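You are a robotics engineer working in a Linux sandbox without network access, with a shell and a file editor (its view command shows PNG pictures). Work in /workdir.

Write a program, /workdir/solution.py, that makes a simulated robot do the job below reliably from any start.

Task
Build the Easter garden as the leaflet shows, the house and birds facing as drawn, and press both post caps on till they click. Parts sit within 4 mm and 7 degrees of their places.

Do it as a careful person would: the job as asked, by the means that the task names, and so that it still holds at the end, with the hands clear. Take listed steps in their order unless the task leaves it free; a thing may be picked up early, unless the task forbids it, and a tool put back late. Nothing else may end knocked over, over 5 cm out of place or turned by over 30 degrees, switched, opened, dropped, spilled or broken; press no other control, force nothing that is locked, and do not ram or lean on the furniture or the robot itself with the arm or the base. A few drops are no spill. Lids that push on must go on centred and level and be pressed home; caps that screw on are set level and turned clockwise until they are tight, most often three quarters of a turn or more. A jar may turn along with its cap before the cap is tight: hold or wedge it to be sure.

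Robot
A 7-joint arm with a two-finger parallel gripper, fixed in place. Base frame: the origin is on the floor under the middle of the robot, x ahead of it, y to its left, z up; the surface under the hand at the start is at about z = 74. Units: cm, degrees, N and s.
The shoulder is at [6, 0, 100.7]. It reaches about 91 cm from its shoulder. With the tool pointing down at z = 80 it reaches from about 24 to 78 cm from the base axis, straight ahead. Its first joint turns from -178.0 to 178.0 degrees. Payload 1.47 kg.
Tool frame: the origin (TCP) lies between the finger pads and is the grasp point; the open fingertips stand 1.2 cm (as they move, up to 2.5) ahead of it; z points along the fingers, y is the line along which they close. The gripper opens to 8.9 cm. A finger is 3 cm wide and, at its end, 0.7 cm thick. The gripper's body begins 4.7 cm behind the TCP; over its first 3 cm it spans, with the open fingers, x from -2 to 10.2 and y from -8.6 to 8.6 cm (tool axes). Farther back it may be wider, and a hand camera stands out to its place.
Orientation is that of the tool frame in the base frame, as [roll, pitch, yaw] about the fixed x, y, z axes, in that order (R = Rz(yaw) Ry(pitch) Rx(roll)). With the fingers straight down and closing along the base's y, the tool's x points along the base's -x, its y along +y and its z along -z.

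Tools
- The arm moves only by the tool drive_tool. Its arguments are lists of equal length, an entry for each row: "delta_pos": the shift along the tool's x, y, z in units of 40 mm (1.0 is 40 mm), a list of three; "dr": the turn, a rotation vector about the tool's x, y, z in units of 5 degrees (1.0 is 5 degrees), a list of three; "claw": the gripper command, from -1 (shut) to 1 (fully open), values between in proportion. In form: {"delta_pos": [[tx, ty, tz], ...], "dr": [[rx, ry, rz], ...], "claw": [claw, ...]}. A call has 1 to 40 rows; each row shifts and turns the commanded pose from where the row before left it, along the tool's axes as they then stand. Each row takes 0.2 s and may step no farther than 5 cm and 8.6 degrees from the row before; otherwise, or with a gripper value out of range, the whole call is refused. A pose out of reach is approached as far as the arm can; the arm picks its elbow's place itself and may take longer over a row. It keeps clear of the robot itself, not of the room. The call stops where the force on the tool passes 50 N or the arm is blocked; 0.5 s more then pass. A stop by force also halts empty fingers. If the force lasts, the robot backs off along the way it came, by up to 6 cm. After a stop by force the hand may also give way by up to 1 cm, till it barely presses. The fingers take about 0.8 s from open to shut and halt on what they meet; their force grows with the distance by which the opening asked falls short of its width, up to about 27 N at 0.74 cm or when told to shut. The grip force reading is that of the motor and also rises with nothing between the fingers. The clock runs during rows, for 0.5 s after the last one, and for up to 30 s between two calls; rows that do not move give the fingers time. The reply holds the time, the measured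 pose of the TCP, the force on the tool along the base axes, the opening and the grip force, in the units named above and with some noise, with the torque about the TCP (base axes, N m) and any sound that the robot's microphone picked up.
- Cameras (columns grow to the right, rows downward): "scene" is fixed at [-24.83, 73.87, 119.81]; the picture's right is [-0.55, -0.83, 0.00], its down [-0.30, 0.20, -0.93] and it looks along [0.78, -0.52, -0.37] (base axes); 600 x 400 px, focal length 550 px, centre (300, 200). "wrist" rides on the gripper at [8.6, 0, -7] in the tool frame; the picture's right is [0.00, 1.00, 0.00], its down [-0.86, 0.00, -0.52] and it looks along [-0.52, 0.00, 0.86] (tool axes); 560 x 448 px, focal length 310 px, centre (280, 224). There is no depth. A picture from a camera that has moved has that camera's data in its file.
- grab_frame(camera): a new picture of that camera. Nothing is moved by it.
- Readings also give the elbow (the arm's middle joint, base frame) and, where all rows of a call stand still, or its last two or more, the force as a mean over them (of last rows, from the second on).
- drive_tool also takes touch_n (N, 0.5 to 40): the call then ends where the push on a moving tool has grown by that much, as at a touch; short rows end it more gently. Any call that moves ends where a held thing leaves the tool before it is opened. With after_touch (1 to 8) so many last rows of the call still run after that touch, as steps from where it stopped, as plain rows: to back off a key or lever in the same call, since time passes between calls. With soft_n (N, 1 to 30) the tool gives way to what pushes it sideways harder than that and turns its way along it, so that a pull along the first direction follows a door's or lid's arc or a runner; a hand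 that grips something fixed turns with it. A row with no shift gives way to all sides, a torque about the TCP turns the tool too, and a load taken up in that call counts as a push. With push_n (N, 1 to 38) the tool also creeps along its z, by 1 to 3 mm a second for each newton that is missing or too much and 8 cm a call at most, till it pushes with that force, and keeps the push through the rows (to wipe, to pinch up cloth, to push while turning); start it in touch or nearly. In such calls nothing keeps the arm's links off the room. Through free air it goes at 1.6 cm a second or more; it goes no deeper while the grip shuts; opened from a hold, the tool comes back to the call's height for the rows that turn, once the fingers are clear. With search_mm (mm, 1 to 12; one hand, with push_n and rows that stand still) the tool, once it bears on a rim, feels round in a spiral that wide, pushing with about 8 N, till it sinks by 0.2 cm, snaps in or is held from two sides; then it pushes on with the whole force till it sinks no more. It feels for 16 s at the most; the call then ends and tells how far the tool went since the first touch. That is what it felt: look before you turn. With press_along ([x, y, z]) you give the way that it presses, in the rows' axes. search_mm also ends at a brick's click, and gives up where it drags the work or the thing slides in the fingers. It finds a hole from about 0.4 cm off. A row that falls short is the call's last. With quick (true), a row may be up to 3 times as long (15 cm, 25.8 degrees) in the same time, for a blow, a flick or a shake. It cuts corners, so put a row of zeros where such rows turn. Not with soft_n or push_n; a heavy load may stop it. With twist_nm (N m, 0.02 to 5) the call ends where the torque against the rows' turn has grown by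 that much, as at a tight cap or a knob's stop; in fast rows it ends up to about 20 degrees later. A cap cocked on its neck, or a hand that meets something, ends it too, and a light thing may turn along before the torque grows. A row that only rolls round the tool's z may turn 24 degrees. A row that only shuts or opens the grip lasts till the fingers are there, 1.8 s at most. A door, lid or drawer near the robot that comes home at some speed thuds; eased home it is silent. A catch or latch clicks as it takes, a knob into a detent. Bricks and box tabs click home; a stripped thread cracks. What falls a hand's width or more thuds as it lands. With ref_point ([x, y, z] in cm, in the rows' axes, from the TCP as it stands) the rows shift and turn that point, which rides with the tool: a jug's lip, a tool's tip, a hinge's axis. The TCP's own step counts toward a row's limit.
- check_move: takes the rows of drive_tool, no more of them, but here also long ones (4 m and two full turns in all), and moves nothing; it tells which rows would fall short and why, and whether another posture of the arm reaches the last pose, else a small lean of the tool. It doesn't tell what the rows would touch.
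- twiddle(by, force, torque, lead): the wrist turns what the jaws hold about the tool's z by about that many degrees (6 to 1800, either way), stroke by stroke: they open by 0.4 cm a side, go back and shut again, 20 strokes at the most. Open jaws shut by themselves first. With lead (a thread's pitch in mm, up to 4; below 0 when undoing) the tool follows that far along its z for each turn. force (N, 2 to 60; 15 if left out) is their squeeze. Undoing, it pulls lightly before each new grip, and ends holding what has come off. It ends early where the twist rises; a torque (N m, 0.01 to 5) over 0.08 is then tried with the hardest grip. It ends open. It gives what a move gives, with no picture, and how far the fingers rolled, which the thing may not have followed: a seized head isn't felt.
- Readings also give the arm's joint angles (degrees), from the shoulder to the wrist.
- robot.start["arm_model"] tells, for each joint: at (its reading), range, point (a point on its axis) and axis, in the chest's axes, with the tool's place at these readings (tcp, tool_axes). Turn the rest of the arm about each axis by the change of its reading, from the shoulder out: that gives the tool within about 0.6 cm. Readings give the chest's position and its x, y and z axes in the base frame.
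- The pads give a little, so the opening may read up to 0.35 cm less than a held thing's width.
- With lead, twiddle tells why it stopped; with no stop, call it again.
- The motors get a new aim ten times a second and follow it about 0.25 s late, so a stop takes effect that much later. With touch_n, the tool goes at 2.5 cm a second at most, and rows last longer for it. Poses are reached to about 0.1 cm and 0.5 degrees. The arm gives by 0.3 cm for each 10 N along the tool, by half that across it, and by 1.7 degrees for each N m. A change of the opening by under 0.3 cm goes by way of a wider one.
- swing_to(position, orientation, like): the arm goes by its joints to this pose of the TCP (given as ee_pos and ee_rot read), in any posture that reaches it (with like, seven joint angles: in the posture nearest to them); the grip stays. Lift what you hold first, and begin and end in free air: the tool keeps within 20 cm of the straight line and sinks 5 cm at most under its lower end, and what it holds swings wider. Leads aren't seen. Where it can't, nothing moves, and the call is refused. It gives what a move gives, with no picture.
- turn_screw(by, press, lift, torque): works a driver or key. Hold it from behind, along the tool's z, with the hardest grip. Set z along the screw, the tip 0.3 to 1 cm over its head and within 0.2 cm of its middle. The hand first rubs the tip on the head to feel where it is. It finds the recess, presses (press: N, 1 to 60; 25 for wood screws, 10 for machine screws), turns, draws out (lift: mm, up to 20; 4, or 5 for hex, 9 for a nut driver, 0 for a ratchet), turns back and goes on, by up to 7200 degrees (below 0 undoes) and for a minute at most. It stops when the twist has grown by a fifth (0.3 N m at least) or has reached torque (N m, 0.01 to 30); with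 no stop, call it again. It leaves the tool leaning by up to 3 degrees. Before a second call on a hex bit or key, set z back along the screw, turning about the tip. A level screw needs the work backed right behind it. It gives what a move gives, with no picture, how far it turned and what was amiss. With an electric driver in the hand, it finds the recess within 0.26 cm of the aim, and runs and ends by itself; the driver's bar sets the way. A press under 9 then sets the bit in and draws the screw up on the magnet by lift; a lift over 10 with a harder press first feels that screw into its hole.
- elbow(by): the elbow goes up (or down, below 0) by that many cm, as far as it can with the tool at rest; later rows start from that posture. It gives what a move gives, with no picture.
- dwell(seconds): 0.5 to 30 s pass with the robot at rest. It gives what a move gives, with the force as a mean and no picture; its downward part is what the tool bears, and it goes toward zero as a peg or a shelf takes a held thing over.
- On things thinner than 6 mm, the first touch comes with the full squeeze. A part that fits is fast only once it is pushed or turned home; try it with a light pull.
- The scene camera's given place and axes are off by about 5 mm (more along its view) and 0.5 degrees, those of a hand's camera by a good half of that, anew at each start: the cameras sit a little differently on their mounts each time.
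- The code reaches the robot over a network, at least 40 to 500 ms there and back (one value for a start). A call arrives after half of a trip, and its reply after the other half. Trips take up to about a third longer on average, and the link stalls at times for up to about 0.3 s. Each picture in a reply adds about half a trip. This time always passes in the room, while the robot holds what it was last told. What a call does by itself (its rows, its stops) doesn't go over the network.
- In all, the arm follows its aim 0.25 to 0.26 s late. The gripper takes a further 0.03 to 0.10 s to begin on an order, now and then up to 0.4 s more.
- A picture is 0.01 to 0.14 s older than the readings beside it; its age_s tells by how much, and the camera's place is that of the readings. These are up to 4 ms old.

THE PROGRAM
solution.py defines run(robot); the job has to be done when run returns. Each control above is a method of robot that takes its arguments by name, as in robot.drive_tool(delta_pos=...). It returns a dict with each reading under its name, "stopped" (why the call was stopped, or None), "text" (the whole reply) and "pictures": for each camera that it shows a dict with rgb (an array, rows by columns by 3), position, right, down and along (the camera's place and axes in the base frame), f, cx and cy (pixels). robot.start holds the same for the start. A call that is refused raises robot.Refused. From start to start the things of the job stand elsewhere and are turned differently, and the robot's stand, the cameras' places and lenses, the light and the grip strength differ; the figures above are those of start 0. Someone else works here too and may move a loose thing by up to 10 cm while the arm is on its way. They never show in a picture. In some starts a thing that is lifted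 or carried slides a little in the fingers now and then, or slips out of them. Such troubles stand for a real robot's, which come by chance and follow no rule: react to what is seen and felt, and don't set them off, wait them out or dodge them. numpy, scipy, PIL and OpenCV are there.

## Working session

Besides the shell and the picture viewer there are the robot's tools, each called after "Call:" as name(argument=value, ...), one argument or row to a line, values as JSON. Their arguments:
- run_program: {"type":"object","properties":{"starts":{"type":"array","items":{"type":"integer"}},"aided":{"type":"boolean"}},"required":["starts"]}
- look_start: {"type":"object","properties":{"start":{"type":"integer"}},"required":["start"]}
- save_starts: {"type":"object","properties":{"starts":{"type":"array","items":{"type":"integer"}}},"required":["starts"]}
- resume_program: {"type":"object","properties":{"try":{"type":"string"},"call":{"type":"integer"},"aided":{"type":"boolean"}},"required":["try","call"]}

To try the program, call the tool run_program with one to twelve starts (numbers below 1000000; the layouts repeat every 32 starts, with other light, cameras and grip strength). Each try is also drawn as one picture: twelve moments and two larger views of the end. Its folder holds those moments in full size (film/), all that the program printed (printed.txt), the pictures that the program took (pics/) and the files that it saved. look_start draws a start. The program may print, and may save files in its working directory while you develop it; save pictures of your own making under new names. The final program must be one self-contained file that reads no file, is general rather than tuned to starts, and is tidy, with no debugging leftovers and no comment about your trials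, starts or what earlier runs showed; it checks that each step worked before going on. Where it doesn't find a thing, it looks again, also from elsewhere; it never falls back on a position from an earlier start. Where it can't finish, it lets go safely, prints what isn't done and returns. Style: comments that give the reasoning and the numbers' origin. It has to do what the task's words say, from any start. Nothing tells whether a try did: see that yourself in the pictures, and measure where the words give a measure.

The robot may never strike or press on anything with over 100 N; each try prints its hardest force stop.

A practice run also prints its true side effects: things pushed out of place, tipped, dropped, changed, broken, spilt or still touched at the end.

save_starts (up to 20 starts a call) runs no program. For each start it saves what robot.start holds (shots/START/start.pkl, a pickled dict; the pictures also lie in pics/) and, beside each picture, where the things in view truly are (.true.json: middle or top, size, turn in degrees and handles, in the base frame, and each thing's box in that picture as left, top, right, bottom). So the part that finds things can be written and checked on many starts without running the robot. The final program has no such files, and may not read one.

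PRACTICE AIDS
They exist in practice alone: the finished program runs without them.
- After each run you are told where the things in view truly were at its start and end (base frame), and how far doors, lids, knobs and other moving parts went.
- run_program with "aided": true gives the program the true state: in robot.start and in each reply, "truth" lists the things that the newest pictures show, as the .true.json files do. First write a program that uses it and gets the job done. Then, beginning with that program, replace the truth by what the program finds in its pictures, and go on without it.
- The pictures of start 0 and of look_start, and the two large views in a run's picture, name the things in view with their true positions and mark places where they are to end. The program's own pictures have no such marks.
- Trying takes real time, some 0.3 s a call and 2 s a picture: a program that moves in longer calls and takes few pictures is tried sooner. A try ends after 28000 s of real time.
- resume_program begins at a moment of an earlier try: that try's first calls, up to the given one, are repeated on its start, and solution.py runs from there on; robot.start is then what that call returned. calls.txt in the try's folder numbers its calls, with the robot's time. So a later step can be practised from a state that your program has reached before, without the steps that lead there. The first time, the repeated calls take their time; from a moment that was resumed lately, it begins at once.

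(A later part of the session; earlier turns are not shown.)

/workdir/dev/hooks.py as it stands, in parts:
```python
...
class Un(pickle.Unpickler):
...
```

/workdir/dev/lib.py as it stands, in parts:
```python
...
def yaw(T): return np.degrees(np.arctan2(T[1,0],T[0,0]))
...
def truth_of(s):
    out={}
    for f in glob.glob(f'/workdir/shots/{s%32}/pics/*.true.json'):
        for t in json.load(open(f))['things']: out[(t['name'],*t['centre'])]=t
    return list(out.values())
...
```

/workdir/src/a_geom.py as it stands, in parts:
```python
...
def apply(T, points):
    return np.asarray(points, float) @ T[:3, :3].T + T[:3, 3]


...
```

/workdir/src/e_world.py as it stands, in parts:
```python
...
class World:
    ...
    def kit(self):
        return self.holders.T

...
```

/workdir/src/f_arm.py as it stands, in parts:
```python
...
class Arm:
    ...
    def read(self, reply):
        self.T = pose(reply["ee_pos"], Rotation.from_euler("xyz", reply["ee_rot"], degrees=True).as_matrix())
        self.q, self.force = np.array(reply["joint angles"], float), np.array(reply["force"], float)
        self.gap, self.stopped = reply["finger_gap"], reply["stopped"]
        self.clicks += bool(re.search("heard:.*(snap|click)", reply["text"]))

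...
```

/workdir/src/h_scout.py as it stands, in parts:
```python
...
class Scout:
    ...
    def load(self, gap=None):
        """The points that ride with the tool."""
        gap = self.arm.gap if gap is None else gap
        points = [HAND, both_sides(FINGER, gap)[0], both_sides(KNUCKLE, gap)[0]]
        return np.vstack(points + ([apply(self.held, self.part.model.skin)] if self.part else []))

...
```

View /workdir/v/a.png

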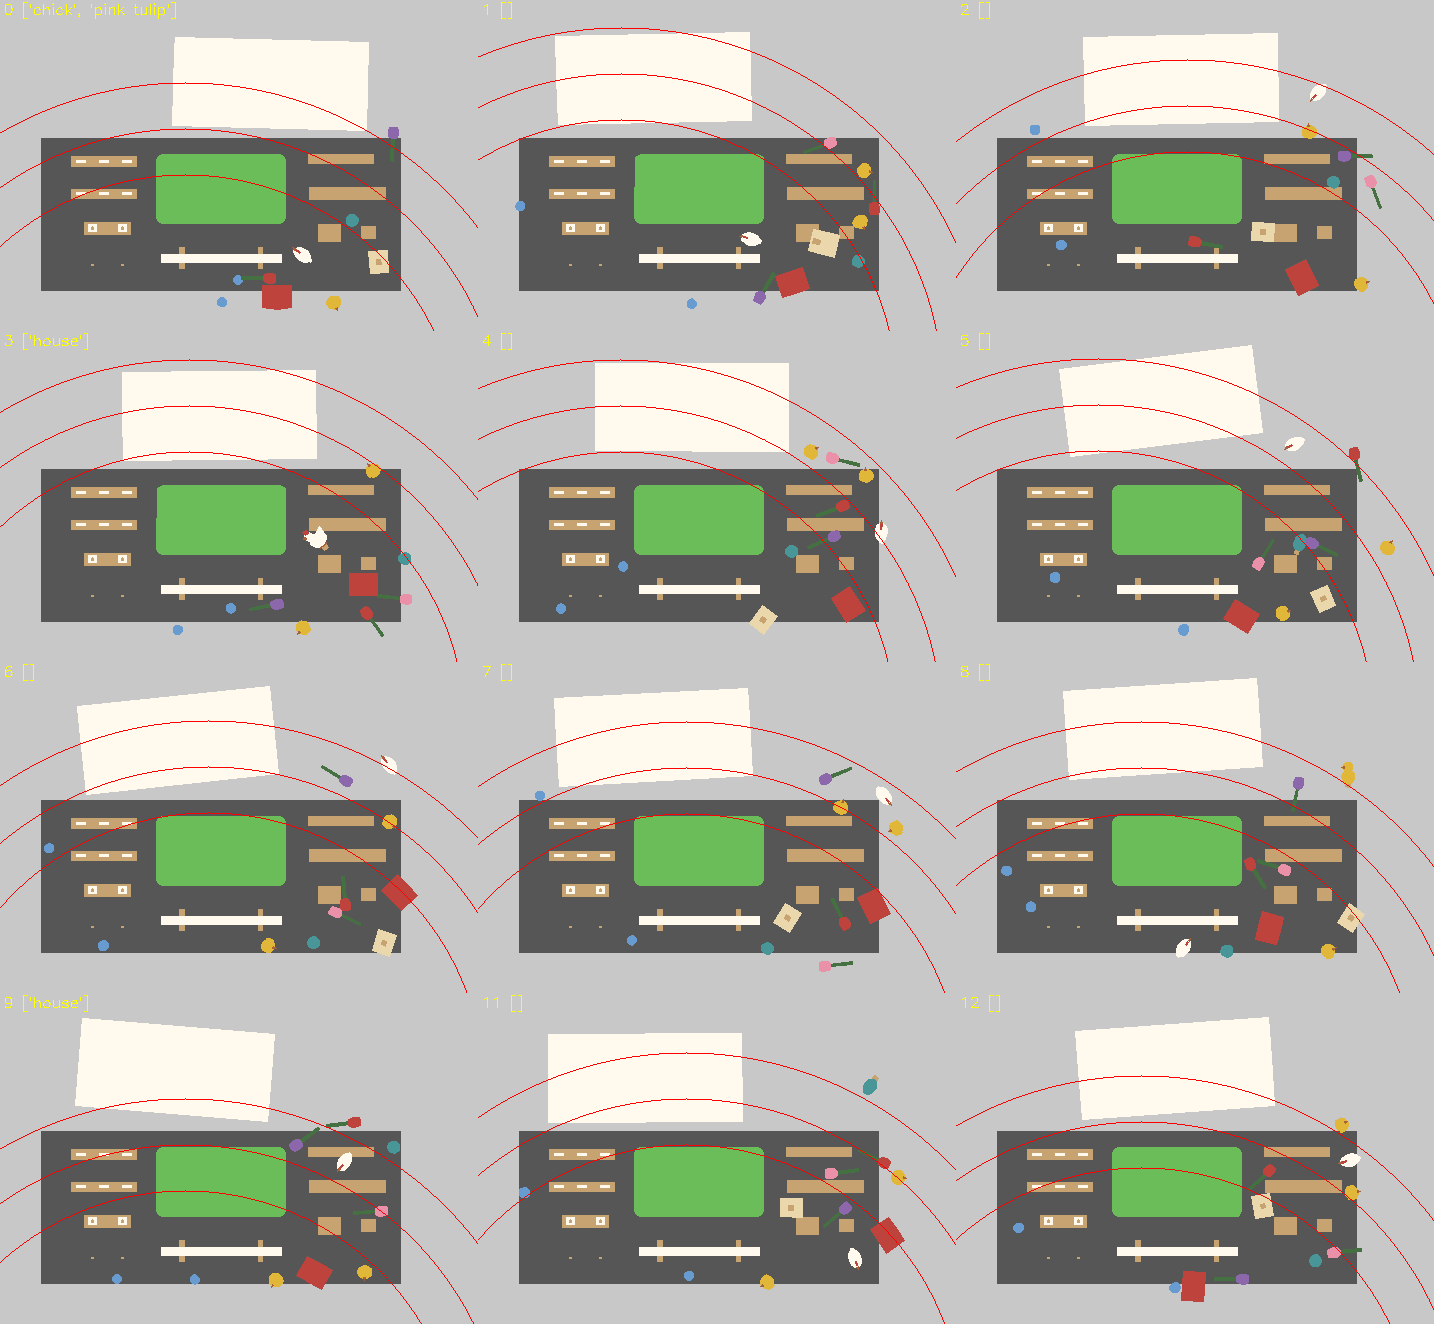

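```bash
cd /workdir/dev; ls ../runs/013_start3; cat > t26.py <<'EOF'
exec(open('mock.py').read())
for s in (0,1,2,3,4,5,6,7,8,9,11,12):
    st=Un(open(f'../runs/013_start{s}/state00.pkl','rb')).load(); W=st['world']; sh=st['kin'].shoulder
    d=sorted(((round(np.linalg.norm((apply(p.T,p.model.core.middle)-sh)[:2])),p.name) for p in W.parts if p.T is not None),reverse=True)
    print(s,sh.round(1),W.kit[:3,3].round(1),round(yaw(W.kit)),d[:3], [(t['centre'],t['tilt']) for t in truth_of(s) if t['name']=='hen house'][:1])
EOF
python3 t26.py
```

```text
calls.txt
film
film.png
log.txt
pics
pics.pkl
printed.txt
solution.py
state00.pkl
0 [  6.    0.  100.7] [41.  24.  74.6] -45 [(82, 'purple tulip'), (67, 'picket'), (65, 'picket')] [([64.6, -0.7, 78.0], 0)]
1 [  6.   -0.  100.7] [ 35.9 -17.   74.6] -90 [(72, 'chick'), (71, 'pink tulip'), (68, 'red tulip')] [([39.2, -44.1, 77.6], 36)]
2 [  6.    0.  100.7] [30.4 27.6 74.6] -45 [(78, 'hen'), (73, 'cap'), (69, 'chick')] [([47.6, 18.5, 78.0], 0)]
3 [  6.    0.  100.7] [36.  -6.9 74.6] -90 [(69, 'chick'), (59, 'egg'), (56, 'picket')] [([50.4, -54.4, 77.4], 0)]
4 [  6.    0.  100.7] [ 36.  -17.1  74.7] -90 [(76, 'chick'), (74, 'pink tulip'), (73, 'chick')] [([29.3, -30.9, 78.0], 0)]
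5 [  6.    0.  100.7] [ 36.  -17.   74.6] -90 [(81, 'red tulip'), (75, 'hen'), (74, 'chick')] [([33.9, -48.7, 78.0], 0)]
6 [  6.   -0.  100.7] [33.9 24.  74.6] -45 [(81, 'hen'), (73, 'purple tulip'), (70, 'chick')] [([55.4, -4.5, 78.0], 0)]
7 [  6.   -0.  100.7] [34.  24.  74.5] -45 [(77, 'hen'), (74, 'purple tulip'), (73, 'chick')] [([47.9, 10.8, 78.0], 0)]
8 [  6.    0.  100.7] [37.5 20.5 74.6] -45 [(81, 'chick'), (75, 'purple tulip'), (62, 'picket')] [([64.5, -5.9, 78.0], 0)]
9 [  6.   -0.  100.7] [44.6 27.6 74.5] -45 [(83, 'red tulip'), (83, 'egg'), (75, 'hen')] [([76.7, -4.3, 76.0], 90)]
11 [  6.    0.  100.7] [33.9 24.1 74.6] -45 [(83, 'egg'), (71, 'red tulip'), (70, 'chick')] [([54.7, 16.6, 78.0], 0)]
12 [  6.    0.  100.7] [41.  24.  74.6] -45 [(82, 'chick'), (76, 'hen'), (71, 'chick')] [([61.1, 17.8, 78.0], 0)]
```

```bash
cd /workdir && wc -l src/*.py && cat src/a_geom.py src/b_kit.py
```

```text
   149 src/a_geom.py
   184 src/b_kit.py
    72 src/c_kin.py
   172 src/d_vision.py
   311 src/e_find.py
   110 src/e_world.py
    69 src/f_arm.py
   274 src/g_plan.py
   204 src/h_scout.py
   229 src/i_fit.py
   274 src/j_job.py
  2048 total
import contextlib
import functools
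import itertools
import re

import cv2
import numpy as np
from scipy.optimize import least_squares
from scipy.spatial import ConvexHull, cKDTree
from scipy.spatial.transform import Rotation

# ---------------------------------------------------------------------------------------------
# Poses (4 x 4 matrices, cm) and convex solids
# ---------------------------------------------------------------------------------------------

X_AXIS, Y_AXIS, UP = np.eye(3)


def unit(v):
    v = np.asarray(v, float)
    return v / np.maximum(np.linalg.norm(v, axis=-1, keepdims=True), 1e-12)


def turn(axis, degrees):
    return Rotation.from_rotvec(unit(axis) * np.radians(degrees)).as_matrix()


def turn_between(a, b):
    """The shortest rotation that takes direction a to direction b."""
    axis = np.cross(a, b)
    if np.linalg.norm(axis) < 1e-9:
        axis = np.cross(a, [0.6, 0.48, 0.64])
    return turn(axis, angle(a, b))


def angle(a, b):
    return np.degrees(np.arccos(np.clip((unit(a) * unit(b)).sum(-1), -1, 1)))


def turn_size(Ra, Rb):
    return np.degrees(np.arccos(np.clip(((Ra * Rb).sum((-1, -2)) - 1) / 2, -1, 1)))


def all_around(count):
    """Directions spread evenly over the sphere."""
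    z, a = 1 - (2 * np.arange(count) + 1) / count, np.arange(count) * np.pi * (3 - np.sqrt(5))
    return np.c_[np.sqrt(1 - z * z) * np.cos(a), np.sqrt(1 - z * z) * np.sin(a), z]


def pose(p=(0, 0, 0), R=None):
    T = np.eye(4)
    T[:3, 3] = p
    if R is not None:
        T[:3, :3] = R
    return T


def inv(T):
    return np.linalg.inv(T)


def apply(T, points):
    return np.asarray(points, float) @ T[:3, :3].T + T[:3, 3]


def shifted(T, by):
    return pose(T[:3, 3] + by, T[:3, :3])


def nudged(T, step, about):
    """T after the shift step[:3] and the turn step[3:] (radians) about a point."""
    R = Rotation.from_rotvec(step[3:]).as_matrix()
    return pose(about + step[:3] + R @ (T[:3, 3] - about), R @ T[:3, :3])


def difference(T, T0, about):
    """The step that nudges T0 to T; `about` is a point in their own frame."""
    return np.r_[apply(T, about) - apply(T0, about),
                 Rotation.from_matrix(T[:3, :3] @ T0[:3, :3].T).as_rotvec()]


class Solid:
    """The convex hull of some points, in one paint. A mark is only paint and has no bulk."""

    def __init__(self, points, paint, mark=False):
        self.points = np.asarray(points, float)
        self.paint, self.mark = paint, mark
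        hull = ConvexHull(self.points)
        self.triangles, self.normals = hull.simplices, hull.equations[:, :3]
        self.planes = np.unique(hull.equations.round(5), axis=0).astype(np.float32)
        self.middle = (self.points.min(0) + self.points.max(0)) / 2
        self.radius = np.linalg.norm(self.points - self.middle, axis=1).max()
        face, corner = np.nonzero(hull.neighbors > np.arange(len(hull.neighbors))[:, None])
        sides = np.stack([self.normals[face], self.normals[hull.neighbors[face, corner]]], 1)
        ends = np.stack([hull.simplices[face, (corner + k) % 3] for k in (1, 2)], 1)
        bend = angle(sides[:, 0], sides[:, 1])
        self.ends, self.sides, self.sharp = ends[bend > 0.5], sides[bend > 0.5], bend[bend > 0.5] > 50

    def distance(self, points):
        """Signed distance; beyond an edge or corner it reads too small, which is the safe side."""
        return (points.astype(np.float32) @ self.planes[:, :3].T + self.planes[:, 3]).max(-1)

    def hit(self, origin, rays):
        """How far along each unit ray the solid begins (inf where it is missed)."""
        depth = np.full(len(rays), np.inf)
        to = self.middle - origin
        near = np.nonzero(to @ to - (rays @ to) ** 2 < self.radius ** 2)[0]
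        if len(near):
            slope = rays[near].astype(np.float32) @ self.planes[:, :3].T
            slope[slope == 0] = 1e-9
            t = -(self.planes[:, :3] @ origin + self.planes[:, 3]).astype(np.float32) / slope
            enter = np.where(slope < 0, t, -np.inf).max(1)
            leave = np.where(slope > 0, t, np.inf).min(1)
            depth[near] = np.where((enter < leave) & (enter > 0), enter, np.inf)
        return depth


def box(xs, ys, zs):
    return np.array(list(itertools.product(xs, ys, zs)), float)


def block(wide, deep, z0, z1, x=0.0, y=0.0):
    return box((x - wide / 2, x + wide / 2), (y - deep / 2, y + deep / 2), (z0, z1))


def prism(outline_xz, y0, y1):
    return np.array([(x, y, z) for x, z in outline_xz for y in (y0, y1)], float)


def lathe(profile, x=0.0, y=0.0, sides=20):
    """A turned shape from (radius, z) pairs; the corners stand out by as much as the flats fall short."""
    a = np.arange(sides) * 2 * np.pi / sides
    grow = 2 / (1 + np.cos(np.pi / sides))
    return np.array([(x + grow * r * np.cos(t), y + grow * r * np.sin(t), z)
                     for r, z in profile for t in (a if r > 1e-6 else a[:1])])


def ball(middle, radii, pitch=0.0, sides=20):
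    a = np.linspace(0, np.pi, sides // 2 + 1)
    grow = 2 / (1 + np.cos(np.pi / sides))
    round_ = grow * lathe(zip(np.sin(a), np.cos(a)), sides=sides)
    return (round_ * radii) @ turn(Y_AXIS, pitch).T + middle


def cast(solids, origin, rays):
    """For each ray the distance to the first solid and that solid's index (-1 for none)."""
    depths = np.array([s.hit(origin, rays) for s in solids])
    depth = depths.min(0)
    return depth, np.where(np.isfinite(depth), depths.argmin(0), -1)


ROUND = 24  # so many turns stand for all those of a round part


class Model:
    """A rigid thing made of convex solids, in its own frame. It looks the same in `ways` turns about z."""

    def __init__(self, *solids, ways=1):
        self.ways, self.round = ways, ways == ROUND
        self.symmetries = [pose(R=turn(UP, 360 * k / ways)) for k in range(ways)]
        self.solids = [Solid(*s) for s in solids]
        self.bulk = [s for s in self.solids if not s.mark]
        self.points = np.vstack([s.points for s in self.bulk])
        self.middle = (self.points.min(0) + self.points.max(0)) / 2
        self.radius = np.linalg.norm(self.points - self.middle, axis=1).max()
        self.paints = np.array([s.paint for s in self.solids] + [""])
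        self.edges = np.concatenate([s.points[s.ends] for s in self.solids])
        self.sides = np.concatenate([s.sides for s in self.solids])
        self.sharp = np.concatenate([s.sharp for s in self.solids])
        volumes = [ConvexHull(s.points).volume for s in self.bulk]
        self.core = self.bulk[np.argmax(volumes)]
        self.balance = np.average([s.points.mean(0) for s in self.bulk], axis=0, weights=volumes)
        self.corners = self.points[np.unique((self.points @ all_around(60).T).argmax(0))]

    def distance(self, points):
        return np.min([s.distance(points) for s in self.bulk], axis=0)

    def settled(self, R):
        """The attitude into which it rolls from R on level ground: its weight sinks as long as it can."""
        ups = all_around(6000)
        heights, up = ((self.balance - self.points) @ ups.T).max(0), R[2]
        for _ in range(60):
            up = ups[np.where(ups @ up > np.cos(np.radians(4)), heights, np.inf).argmin()]
        return turn_between(R @ (UP if up[2] > 0.995 else up), UP) @ R

    def aspects(self):
        """What shows from each of many sides: 80 surface points, their solids and the area they stand for."""
        sides, step = all_around(150), self.radius / 22
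        grid = np.stack(np.meshgrid(*[np.arange(-22.0, 23) * step] * 2), -1).reshape(-1, 2)
        points, solids, areas = [], [], []
        for side in sides:
            origin = self.middle + 30 * self.radius * side
            rays = unit(self.middle + grid @ turn_between(UP, side)[:, :2].T - origin)
            depth, solid = cast(self.solids, origin, rays)
            hits = np.nonzero(solid >= 0)[0]
            some = hits[(np.arange(80) * 0.618 % 1 * len(hits)).astype(int)]
            points.append(origin + rays[some] * depth[some, None])
            solids.append(solid[some])
            areas.append(len(hits) * step ** 2)
        return sides, np.float32(points), np.array(solids), np.array(areas)

    def skin(self):
        """Points all over the surface."""
        return np.vstack([self.points, self.aspects[1].reshape(-1, 3)[::23]])


# ---------------------------------------------------------------------------------------------
# The kit. Its sizes and paints were measured from camera pictures of the parts.
# The kit's frame lies on the mat under the middle of the rail: x runs along the fence to the
# right, y away from the robot. The plate's frame is the same, 15 cm farther back. A part's frame
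# has its origin at the foot and z up.
# ---------------------------------------------------------------------------------------------

MAT_THICKNESS = 0.6
PLATE_AT = pose((0, 15, 0))
PLATE_TOP = 2.0
FENCE_Y = 5.6
POST_XS = (-12.0, 12.0)
PICKET_XS = (-8.5, -5.1, -1.7, 1.7, 5.1, 8.5)
TULIP_HOLES = {"red": (4.8, 1.2), "pink": (8.1, 1.2), "purple": (11.4, 1.2)}
HOUSE_HOLE, HEN_HOLE, EGG_HOLE = (-9.2, 0.2), (-0.8, 0.2), (9.6, -4.4)
CHICK_HOLES = ((-4.8, -4.8), (3.4, -4.6))
PEG = 1.1  # length of the pegs under the parts
SOCKET = 1.2  # depth of the holes, which pickets and stems go into fully
SMALL_PEG = block(0.78, 0.78, 0.05, PEG), "wood"  # its chamfered end doesn't show


def opening(wide, deep, z, x=0.0, y=0.0):
    return block(wide, deep, z - 0.01, z + 0.003, x, y), "hole", True


def plate_model():
    corner = 1.3
    outline = [(sx * (14 - corner + corner * np.cos(a)), sy * (7.5 - corner + corner * np.sin(a)), z)
               for a in np.radians([0, 30, 60, 90]) for sx in (1, -1) for sy in (1, -1) for z in (0, PLATE_TOP)]
    return Model((outline, "green"),
                 *[opening(1.02, 1.02, PLATE_TOP, x, FENCE_Y) for x in POST_XS],
                 *[opening(1.83, 0.53, PLATE_TOP, x, FENCE_Y) for x in PICKET_XS],
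                 *[(lathe([(0.31, PLATE_TOP - 0.01), (0.31, PLATE_TOP + 0.003)], *at, 12), "hole", True)
                   for at in TULIP_HOLES.values()],
                 opening(2.43, 1.23, PLATE_TOP, *HOUSE_HOLE),
                 *[opening(0.83, 0.83, PLATE_TOP, *at) for at in (HEN_HOLE, EGG_HOLE, *CHICK_HOLES)])


def egg_model():
    def radius(z):  # two half ellipses that meet at the widest place
        return 1.3 * np.sqrt(np.clip(1 - ((z - 2.49) / np.where(z < 2.49, 1.655, 1.94)) ** 2, 0, 1))

    a = np.linspace(0, np.pi / 2, 6)
    z = np.r_[2.49 - 1.655 * np.cos(a[:-1]), 2.49 + 1.94 * np.sin(a)]
    return Model(SMALL_PEG, (lathe(zip(radius(z), z)), "teal"),
                 *[(lathe([(radius(h) + 0.015, h) for h in (mid - 0.13, mid + 0.13)]), "white", True)
                   for mid in (2.23, 3.09)], ways=4)


def house_model():
    arch = [(0.89 * np.cos(a), 3.1 + 0.89 * np.sin(a)) for a in np.linspace(0, np.pi, 7)]
    return Model((block(2.4, 1.2, 0, PEG), "wood"), (block(4.8, 4.0, PEG, 5.69), "cream"),
                 (block(1.0, 1.0, 5.69, 6.76), "wood"),
                 (prism(arch + [(-0.89, PEG + 0.02), (0.89, PEG + 0.02)], -2.02, -1.99), "brown", True))


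def beak(x0, x1, z):
    return np.vstack([box((x0,), (-0.23, 0.23), (z - 0.22, z + 0.22)), (x1, 0, z)]), "orange"


def tulip_model(paint):
    return Model((lathe([(0.3, 0), (0.3, 5)], sides=12), "stem"),
                 (lathe([(0.35, 4.83), (0.77, 5.03), (1.02, 5.5), (1.075, 6), (1.03, 6.6), (0.9, 7.25)]), paint),
                 ways=ROUND)


PLATE = plate_model()
POST = Model((block(1.0, 1.0, 0, PEG), "wood"), (block(1.6, 1.6, PEG, 4.7), "white"),
             (lathe([(0.29, 4.7), (0.29, 6.35), (0.2, 6.5)], sides=12), "wood"), ways=4)
PICKET = Model((prism([(-0.9, 0), (0.9, 0), (-0.9, 6.6), (0.9, 6.6), (-0.1, 7.8), (0.1, 7.8)], -0.25, 0.25), "white"),
               ways=2)
RAIL = Model((block(26, 1.7, 0, 0.8), "white"),
             *[opening(2.09, 0.83, z, x) for x in PICKET_XS for z in (0.8, 0.007)],
             *[opening(0.78, 0.78, z, x) for x in POST_XS for z in (0.8, 0.007)], ways=2)
RAIL.symmetries += [S @ pose((0, 0, 0.8), turn(X_AXIS, 180)) for S in RAIL.symmetries]  # either side may be up
CAP = Model((lathe([(0.68, 0), (0.876, 0.2), (1, 0.45), (1.01, 1.15), (0.97, 1.45), (0.835, 1.72), (0.59, 1.92), (0, 2)]),
             "blue"), (lathe([(0.3, -0.003), (0.3, 0.01)], sides=12), "hole", True), ways=ROUND)
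HOUSE = house_model()
ROOF = Model((prism([(-3.1, 0), (3.1, 0), (-3.1, 0.39), (3.1, 0.39), (0, 2.76)], -2.4, 2.4), "red"), opening(1.03, 1.03, 0.007), ways=2)
TULIPS = {paint: tulip_model(paint) for paint in TULIP_HOLES}
HEN = Model(SMALL_PEG, (lathe([(0.86, PEG), (1.01, 1.755)], sides=16), "orange"),
            (ball((0, 0, 2.75), (1.99, 1.3, 1.43)), "white"), (ball((1.21, 0, 4.41), (0.88, 0.88, 1.28), 0, 16), "white"),
            (box((0.755, 1.68), (-0.14, 0.14), (5.3, 6.1)), "red"), beak(1.97, 2.62, 4.82),
            (np.vstack([prism([(-1, 4.09), (-1.81, 2.87)], -0.34, 0.34),
                        prism([(-2.26, 4.42), (-2.14, 4.65)], -0.28, 0.28)]), "white"),
            *[(ball((1.62, y, 4.74), [0.13] * 3, 0, 6), "black", True) for y in (-0.65, 0.65)])
CHICK = Model(SMALL_PEG, (ball((0, 0, 2.28), (1.416, 1.416, 1.44)), "yellow"),
              (ball((0.24, 0, 4.36), [1.04] * 3, 0, 16), "yellow"), beak(1.2, 1.83, 4.32),
              *[(ball((-0.08, y, 2.62), (0.81, 0.2, 0.66), 9.5, 10), "yellow") for y in (-1.29, 1.29)],
              *[(ball((0.99, y, 4.74), [0.15] * 3, 0, 6), "black", True) for y in (-0.47, 0.47)])
EGG = egg_model()
NAMES = {POST: "post", PICKET: "picket", RAIL: "rail", CAP: "cap", HOUSE: "house", ROOF: "roof", HEN: "hen",
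         CHICK: "chick", EGG: "egg", **{tulip: paint + " tulip" for paint, tulip in TULIPS.items()}}

HOLDER_TOP = 1.3
RACKED_POSTS = [(x, 6.5) for x in (-21.5, -28)]
RACKED_PICKETS = [(x, y) for y in (14, 21) for x in (-20.5, -25.5, -30.5)]
RAIL_REST = 0.8
TULIP_STANDS = [(x, 21.5) for x in (20.5, 26, 31.5)]
PEG_STANDS = [(21, 14), (28, 14), (33.8, 14), (32, 5.5)]
HOUSE_STAND = (23.5, 5.5)
TABLE_FRONT = -10.3
MAT = Model((box((-39, 39), (-7, 26), (-MAT_THICKNESS, 0)), "mat"))
HOLDERS = Model(*[(block(wide, deep, 0, HOLDER_TOP, x, y), "wood") for x, y, wide, deep in (
                    (-24.75, 6.5, 10.1, 2.6), (-25.5, 14, 14, 2), (-25.5, 21, 14, 2), (26, 21.5, 14.2, 2),
                    (27.4, 14, 16.4, 2.6), (23.5, 5.5, 4.8, 3.6), (32, 5.5, 3.2, 2.6))],
                *[(block(1, 4.4, 0, RAIL_REST, x), "wood") for x in (-8.5, 8.5)],
                *[(lathe([(0.2, 0), (0.2, 0.6)], x, -1.5, 8), "wood") for x, _ in RACKED_POSTS],
                *[opening(0.82, 0.82, HOLDER_TOP, *at) for at in PEG_STANDS],
                opening(2.42, 1.22, HOLDER_TOP, *HOUSE_STAND))
# The leaflet leans back on a foot 19 cm deep; the wedge takes in every lean from 58 to 70 degrees.
LEAFLET = Model(([(x, y, z) for x in (-21, 21) for y, z in ((0, 0), (0, 0.3), (10.5, 28.5), (16.5, 26), (19.1, 0))], "white"))


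def fingertip(gap):
    """How far the fingertips stand ahead of the TCP: the fingers swing on 5.5 cm links."""
    return np.sqrt(5.5 ** 2 - (gap / 2 - 0.9) ** 2) - 2.99


def finger_blocks(gap):
    """The corners of each finger and of its knuckle in the tool's frame, as the wrist camera shows them."""
    outlines = ((1.5, [(0, 0), (0.72, 0), (1.3, 1.9), (1.5, 4.3), (0, 4.3)]),
                (1.8, [(0.1, 4.2), (2.0, 4.2), (3.7, 6.2), (4.2, 8.5), (0.1, 7.0)]))
    return [np.array([(x, side * (gap / 2 + out), fingertip(gap) - back) for out, back in outline for x in (-half, half)])
            for half, outline in outlines for side in (1, -1)]
```

```bash
cd /workdir && cat src/c_kin.py src/f_arm.py src/e_world.py
```

```text
# ---------------------------------------------------------------------------------------------
# The arm's geometry
# ---------------------------------------------------------------------------------------------

class Kinematics:
    """Forward and inverse kinematics from the arm's own model, for many postures at once."""

    LIMIT_MARGIN = 10.0  # degrees kept free at each joint stop, for the short straight moves

    def __init__(self, start):
        model = start["arm_model"]
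        chest = pose(start["chest position"], np.array(start["chest axes"], float).T)
        self.at = np.array(model["at"], float)
        self.low, self.high = (np.array(model["range"], float) + [self.LIMIT_MARGIN, -self.LIMIT_MARGIN]).T
        self.points = apply(chest, model["point"])
        self.axes = unit(model["axis"]) @ chest[:3, :3].T
        self.tool = pose(start["ee_pos"], Rotation.from_euler("xyz", start["ee_rot"], degrees=True).as_matrix())
        self.shoulder = self.points[1]
        self.skews = np.array([np.cross(np.eye(3), a) for a in self.axes])

    def forward(self, q):
        """The tool's poses, and a point on each joint's axis and that axis."""
        q = np.radians(np.atleast_2d(q) - self.at)
        R, p = np.tile(np.eye(3), (len(q), 1, 1)), np.zeros((len(q), 3))
        points, axes = np.empty((2, len(q), 7, 3))
        for j, K in enumerate(self.skews):
            points[:, j], axes[:, j] = R @ self.points[j] + p, R @ self.axes[j]
            R = R @ (np.eye(3) + np.sin(q[:, j, None, None]) * K + (1 - np.cos(q[:, j, None, None])) * (K @ K))
            p = points[:, j] - R @ self.points[j]
        T = np.tile(np.eye(4), (len(q), 1, 1))
        T[:, :3, :3], T[:, :3, 3] = R @ self.tool[:3, :3], R @ self.tool[:3, 3] + p
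        return T, points, axes

    def inverse(self, goals, seeds=None):
        """Postures for tool poses, and whether each is reached.

        Without seeds the search starts with the elbow up and keeps it there as far as the joint
        stops allow; with seeds it stays as near to them as it can, as the arm itself does.
        """
        goals = np.reshape(goals, (-1, 4, 4))
        if seeds is None:
            wrist = goals[:, :3, 3] - 15 * goals[:, :3, 2] - self.shoulder
            q = np.tile([0.0, 10, 0, 110, 0, 70, 0], (len(goals), 1))
            q[:, 0] = np.degrees(np.arctan2(wrist[:, 1], wrist[:, 0]))
            now = self.forward(q)[0]
            x = (now[:, :3, :3].transpose(0, 2, 1) @ goals[:, :3, :2])
            q[:, 6] = np.degrees(np.arctan2(x[:, 1, 0] - x[:, 0, 1], x[:, 0, 0] + x[:, 1, 1]))
            low, high, rounds = self.low, self.high, 45
        else:
            q = np.array(np.broadcast_to(seeds, (len(goals), 7)), float)
            low, high, rounds = self.low - 0.6 * self.LIMIT_MARGIN, self.high + 0.6 * self.LIMIT_MARGIN, 15
        lever = 20.0  # cm that count as much as a radian
        for k in range(rounds + 1):
            q = np.clip(q, low, high)
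            T, points, axes = self.forward(q)
            twist = Rotation.from_matrix(goals[:, :3, :3] @ T[:, :3, :3].transpose(0, 2, 1)).as_rotvec()
            error = np.c_[goals[:, :3, 3] - T[:, :3, 3], lever * twist]
            if k == rounds:
                return q, np.linalg.norm(error, axis=1) < 0.15
            J = np.concatenate([np.cross(axes, T[:, None, :3, 3] - points), lever * axes], 2)
            pull = np.zeros_like(q)
            if seeds is None and k < rounds - 12:
                pull[:, 2], pull[:, 4] = -0.3 * np.radians(q[:, 2]), -0.08 * np.radians(q[:, 4])
            free = np.ones_like(q)
            for _ in range(2):  # a joint that would pass its stop is left out, and the rest make up for it
                Jf, pf = J * free[:, :, None], pull * free
                rest = error - (pf[:, :, None] * Jf).sum(1)
                step = pf + (Jf @ np.linalg.solve(Jf.transpose(0, 2, 1) @ Jf + 0.5 * np.eye(6), rest[:, :, None]))[..., 0]
                free = free * ~(((q <= low) & (step < 0)) | ((q >= high) & (step > 0)))
            q = q + np.degrees(step) / np.maximum(1, np.abs(step).max(1, keepdims=True) / 0.35)


# ---------------------------------------------------------------------------------------------
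# Moving the arm
# ---------------------------------------------------------------------------------------------

class Arm:
    """The robot's controls in terms of poses. Rows add to the commanded pose, so that is kept as `aim`."""

    WIDEST = 8.88
    GIVE = np.array([0.015, 0.015, 0.03])  # cm per N across and along the tool

    def __init__(self, robot):
        self.robot, self.kinematics = robot, Kinematics(robot.start)
        self.clicks = 0  # heard so far
        self.read(robot.start)
        self.aim, self.asked_gap, self.mount = self.T, self.gap, np.eye(4)
        self.camera = inv(self.T) @ camera_pose(robot.start["pictures"]["wrist"])

    def read(self, reply):
        self.T = pose(reply["ee_pos"], Rotation.from_euler("xyz", reply["ee_rot"], degrees=True).as_matrix())
        self.q, self.force = np.array(reply["joint angles"], float), np.array(reply["force"], float)
        self.gap, self.stopped = reply["finger_gap"], reply["stopped"]
        self.clicks += bool(re.search("heard:.*(snap|click)", reply["text"]))

    def swing(self, T, q):
        self.read(self.robot.swing_to(position=T[:3, 3].tolist(), like=q.tolist(),
                                      orientation=Rotation.from_matrix(T[:3, :3]).as_euler("xyz", degrees=True).tolist()))
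        self.aim = self.T if self.stopped else T

    def drive(self, shifts, turns, **options):
        """Rows in cm and degrees."""
        claw = float(np.clip(2 * self.asked_gap / self.WIDEST - 1, -1, 1))
        self.read(self.robot.drive_tool(delta_pos=(np.array(shifts) / 4).tolist(), dr=(np.array(turns) / 5).tolist(),
                                        claw=[claw] * len(shifts), **options))
        if self.stopped:
            load = self.force @ self.T[:3, :3] * (np.linalg.norm(self.force) > 3)
            self.aim = self.T @ pose(-self.GIVE * load)

    def line(self, T, step=1.5, **options):
        """Goes straight to T in rows of `step` cm (0.2 s each)."""
        move = inv(self.aim) @ T
        twist = Rotation.from_matrix(move[:3, :3]).as_rotvec()
        rows = int(np.clip(np.ceil(max(np.linalg.norm(move[:3, 3]) / step, np.degrees(np.linalg.norm(twist)) / 4)), 1, 40))
        shifts = Rotation.from_rotvec(np.outer(np.arange(rows), -twist / rows)).apply(move[:3, 3] / rows)
        self.aim = T
        self.drive(shifts, [np.degrees(twist) / rows] * rows, **options)

    def rise(self, height, step=1.5, **options):
        self.line(shifted(self.aim, height * UP), step, **options)

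    def set_gap(self, gap):
        self.asked_gap = min(gap, self.WIDEST)
        self.line(self.aim)

    def look(self):
        """The arm never quite rests, so the tool's pose is taken anew from the picture's."""
        picture = self.robot.grab_frame(camera="wrist")["pictures"]["wrist"]
        self.T = camera_pose(picture) @ inv(self.camera)
        return View(picture, self.mount, self.T, self.gap)

    def looking(self, target, along, distance, top, lift=0.0):
        """The tool's pose for the camera to look at the target, the picture's top toward `top`.

        `lift` (degrees) puts the target above the picture's middle, away from the fingers.
        """
        right = unit(np.cross(along, top))
        axes = np.array([right, np.cross(along, right), along]).T @ turn(X_AXIS, -lift)
        return pose(target - distance * along, axes) @ inv(self.camera)


# ---------------------------------------------------------------------------------------------
# What is known about the table
# ---------------------------------------------------------------------------------------------

class Thing:
    """Something on the table. T is None while its place is unknown or it is in the hand."""

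    def __init__(self, name, model, T=None, carrier=None):
        self.name, self.model, self.T = name, model, T
        self.carrier = carrier  # the plate or the holders, if it stands in one of their holes
        self.lost_at = None  # where it left the fingers
        self.shunned = []  # the tool's poses at grasps that failed


class Seat:
    """A pose for a part on a carrier, how deep the part goes in there, and a cost for choosing it."""

    def __init__(self, carrier, on_carrier, depth=0.0, cost=0.0):
        self.carrier, self.on_carrier, self.depth, self.cost = carrier, on_carrier, depth, cost

    @property
    def T(self):
        return self.carrier.T @ self.on_carrier


class Relief:
    """The height of everything on the table, on a grid in the kit's frame."""

    CELL = 0.1
    LOW, HIGH = np.array([-70.0, -25.0]), np.array([70.0, 65.0])

    def __init__(self, kit, shapes, floor=-MAT_THICKNESS):
        self.from_base, self.wider = inv(kit), {}
        self.size = ((self.HIGH - self.LOW) / self.CELL).round().astype(int)
        self.heights = np.full(self.size, kit[2, 3] + floor, np.float32)
        for model, T in shapes:
            for solid in model.bulk:
                self.add(solid, self.from_base @ T, kit[2, 3])

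    def add(self, solid, T, base):
        cells = (apply(T, solid.points)[:, :2] - self.LOW) / self.CELL
        low, high = np.clip([np.floor(cells.min(0)), np.ceil(cells.max(0)) + 1], 0, self.size).astype(int)
        if (high <= low).any():
            return
        covered = np.zeros(high - low, np.uint8)
        cv2.fillConvexPoly(covered, cv2.convexHull((16 * (cells - low)[:, ::-1]).round().astype(np.int32)), 1, shift=4)
        i, j = np.array(np.nonzero(covered)) + low[:, None]
        normals = solid.planes[:, :3] @ T[:3, :3].T
        upper = normals[:, 2] > 0.1
        normals, offsets = normals[upper], solid.planes[upper, 3] - normals[upper] @ T[:3, 3]
        top = (-((np.c_[i, j] * self.CELL + self.LOW) @ normals[:, :2].T + offsets) / normals[:, 2]).min(1)
        self.heights[i, j] = np.maximum(self.heights[i, j], top + base)

    def at(self, points, margin=0.0):
        """The greatest height within `margin` of each point."""
        pooled = 5 if margin > 1 else 1  # wide margins make do with a coarser grid
        if margin not in self.wider:
            heights = cv2.dilate(self.heights, np.ones((pooled, pooled), np.uint8))[::pooled, ::pooled]
            width = 2 * round(margin / (pooled * self.CELL)) + 1
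            self.wider[margin] = cv2.dilate(heights, cv2.getStructuringElement(cv2.MORPH_ELLIPSE, (width, width)))
        cells = points @ np.float32(self.from_base[:2, :3].T) + np.float32(self.from_base[:2, 3] - self.LOW)
        cells = np.clip(cells / (pooled * self.CELL) + 0.5, 0, np.float32(self.size // pooled - 1)).astype(np.int32)
        return self.wider[margin][cells[..., 0], cells[..., 1]]


class World:
    """The kit as it comes: posts and pickets in their racks, the rail on its rests, the rest loose."""

    def __init__(self, plate, views):
        kit = plate @ inv(PLATE_AT)
        self.mat, self.holders = Thing("mat", MAT, kit), Thing("holders", HOLDERS, kit)
        self.plate, self.leaflet = Thing("plate", PLATE, plate), Thing("leaflet", LEAFLET)
        self.parts = [Thing(NAMES[model], model, kit @ pose((*at, z)), self.holders) for model, places, z in (
            (POST, RACKED_POSTS, HOLDER_TOP - PEG), (PICKET, RACKED_PICKETS, HOLDER_TOP - SOCKET),
            (RAIL, [(0, 0)], RAIL_REST)) for at in places]
        # Large and plain parts come first: once found, they no longer pass for others.
        self.parts += [Thing(NAMES[model], model) for model in (ROOF, HOUSE, HEN, CHICK, CHICK, EGG, CAP, CAP, *TULIPS.values())]
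        self.ground = Relief(kit, self.shapes(*self.parts))
        # The mat is grey, so its colour in the pictures is the tint of the light and the camera.
        bare = apply(kit, box(np.arange(-37.0, 38), (-5, -3, 3, 24.5), (0,)))
        seen = np.vstack([view.rgb[tuple(pixels[view.shows(pixels)].astype(int).T[::-1])]
                          for view in views for pixels in [view.pixels(bare)]])
        self.tint = np.median(seen / (seen.mean(1, keepdims=True) + 1e-3), axis=0)

    @property
    def kit(self):
        return self.holders.T

    def things(self, *skip):
        return [t for t in (self.mat, self.holders, self.plate, self.leaflet, *self.parts) if t.T is not None and t not in skip]

    def shapes(self, *skip):
        return [(t.model, t.T) for t in self.things(*skip)]

    def screens(self, *skip):
        """The shapes that can hide something."""
        return self.shapes(self.mat, *skip)

    def relief(self, *skip):
        return Relief(self.kit, self.shapes(*skip))

    def shift(self, carrier, T):
        """Puts the plate or the holders at T, with all that stands in them."""
        change = T @ inv(carrier.T)
        for thing in self.things():
            if carrier in (thing, thing.carrier) or (thing is self.mat and carrier is self.holders):
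                thing.T = change @ thing.T
        self.ground = self.relief(self.leaflet, *self.parts)
```

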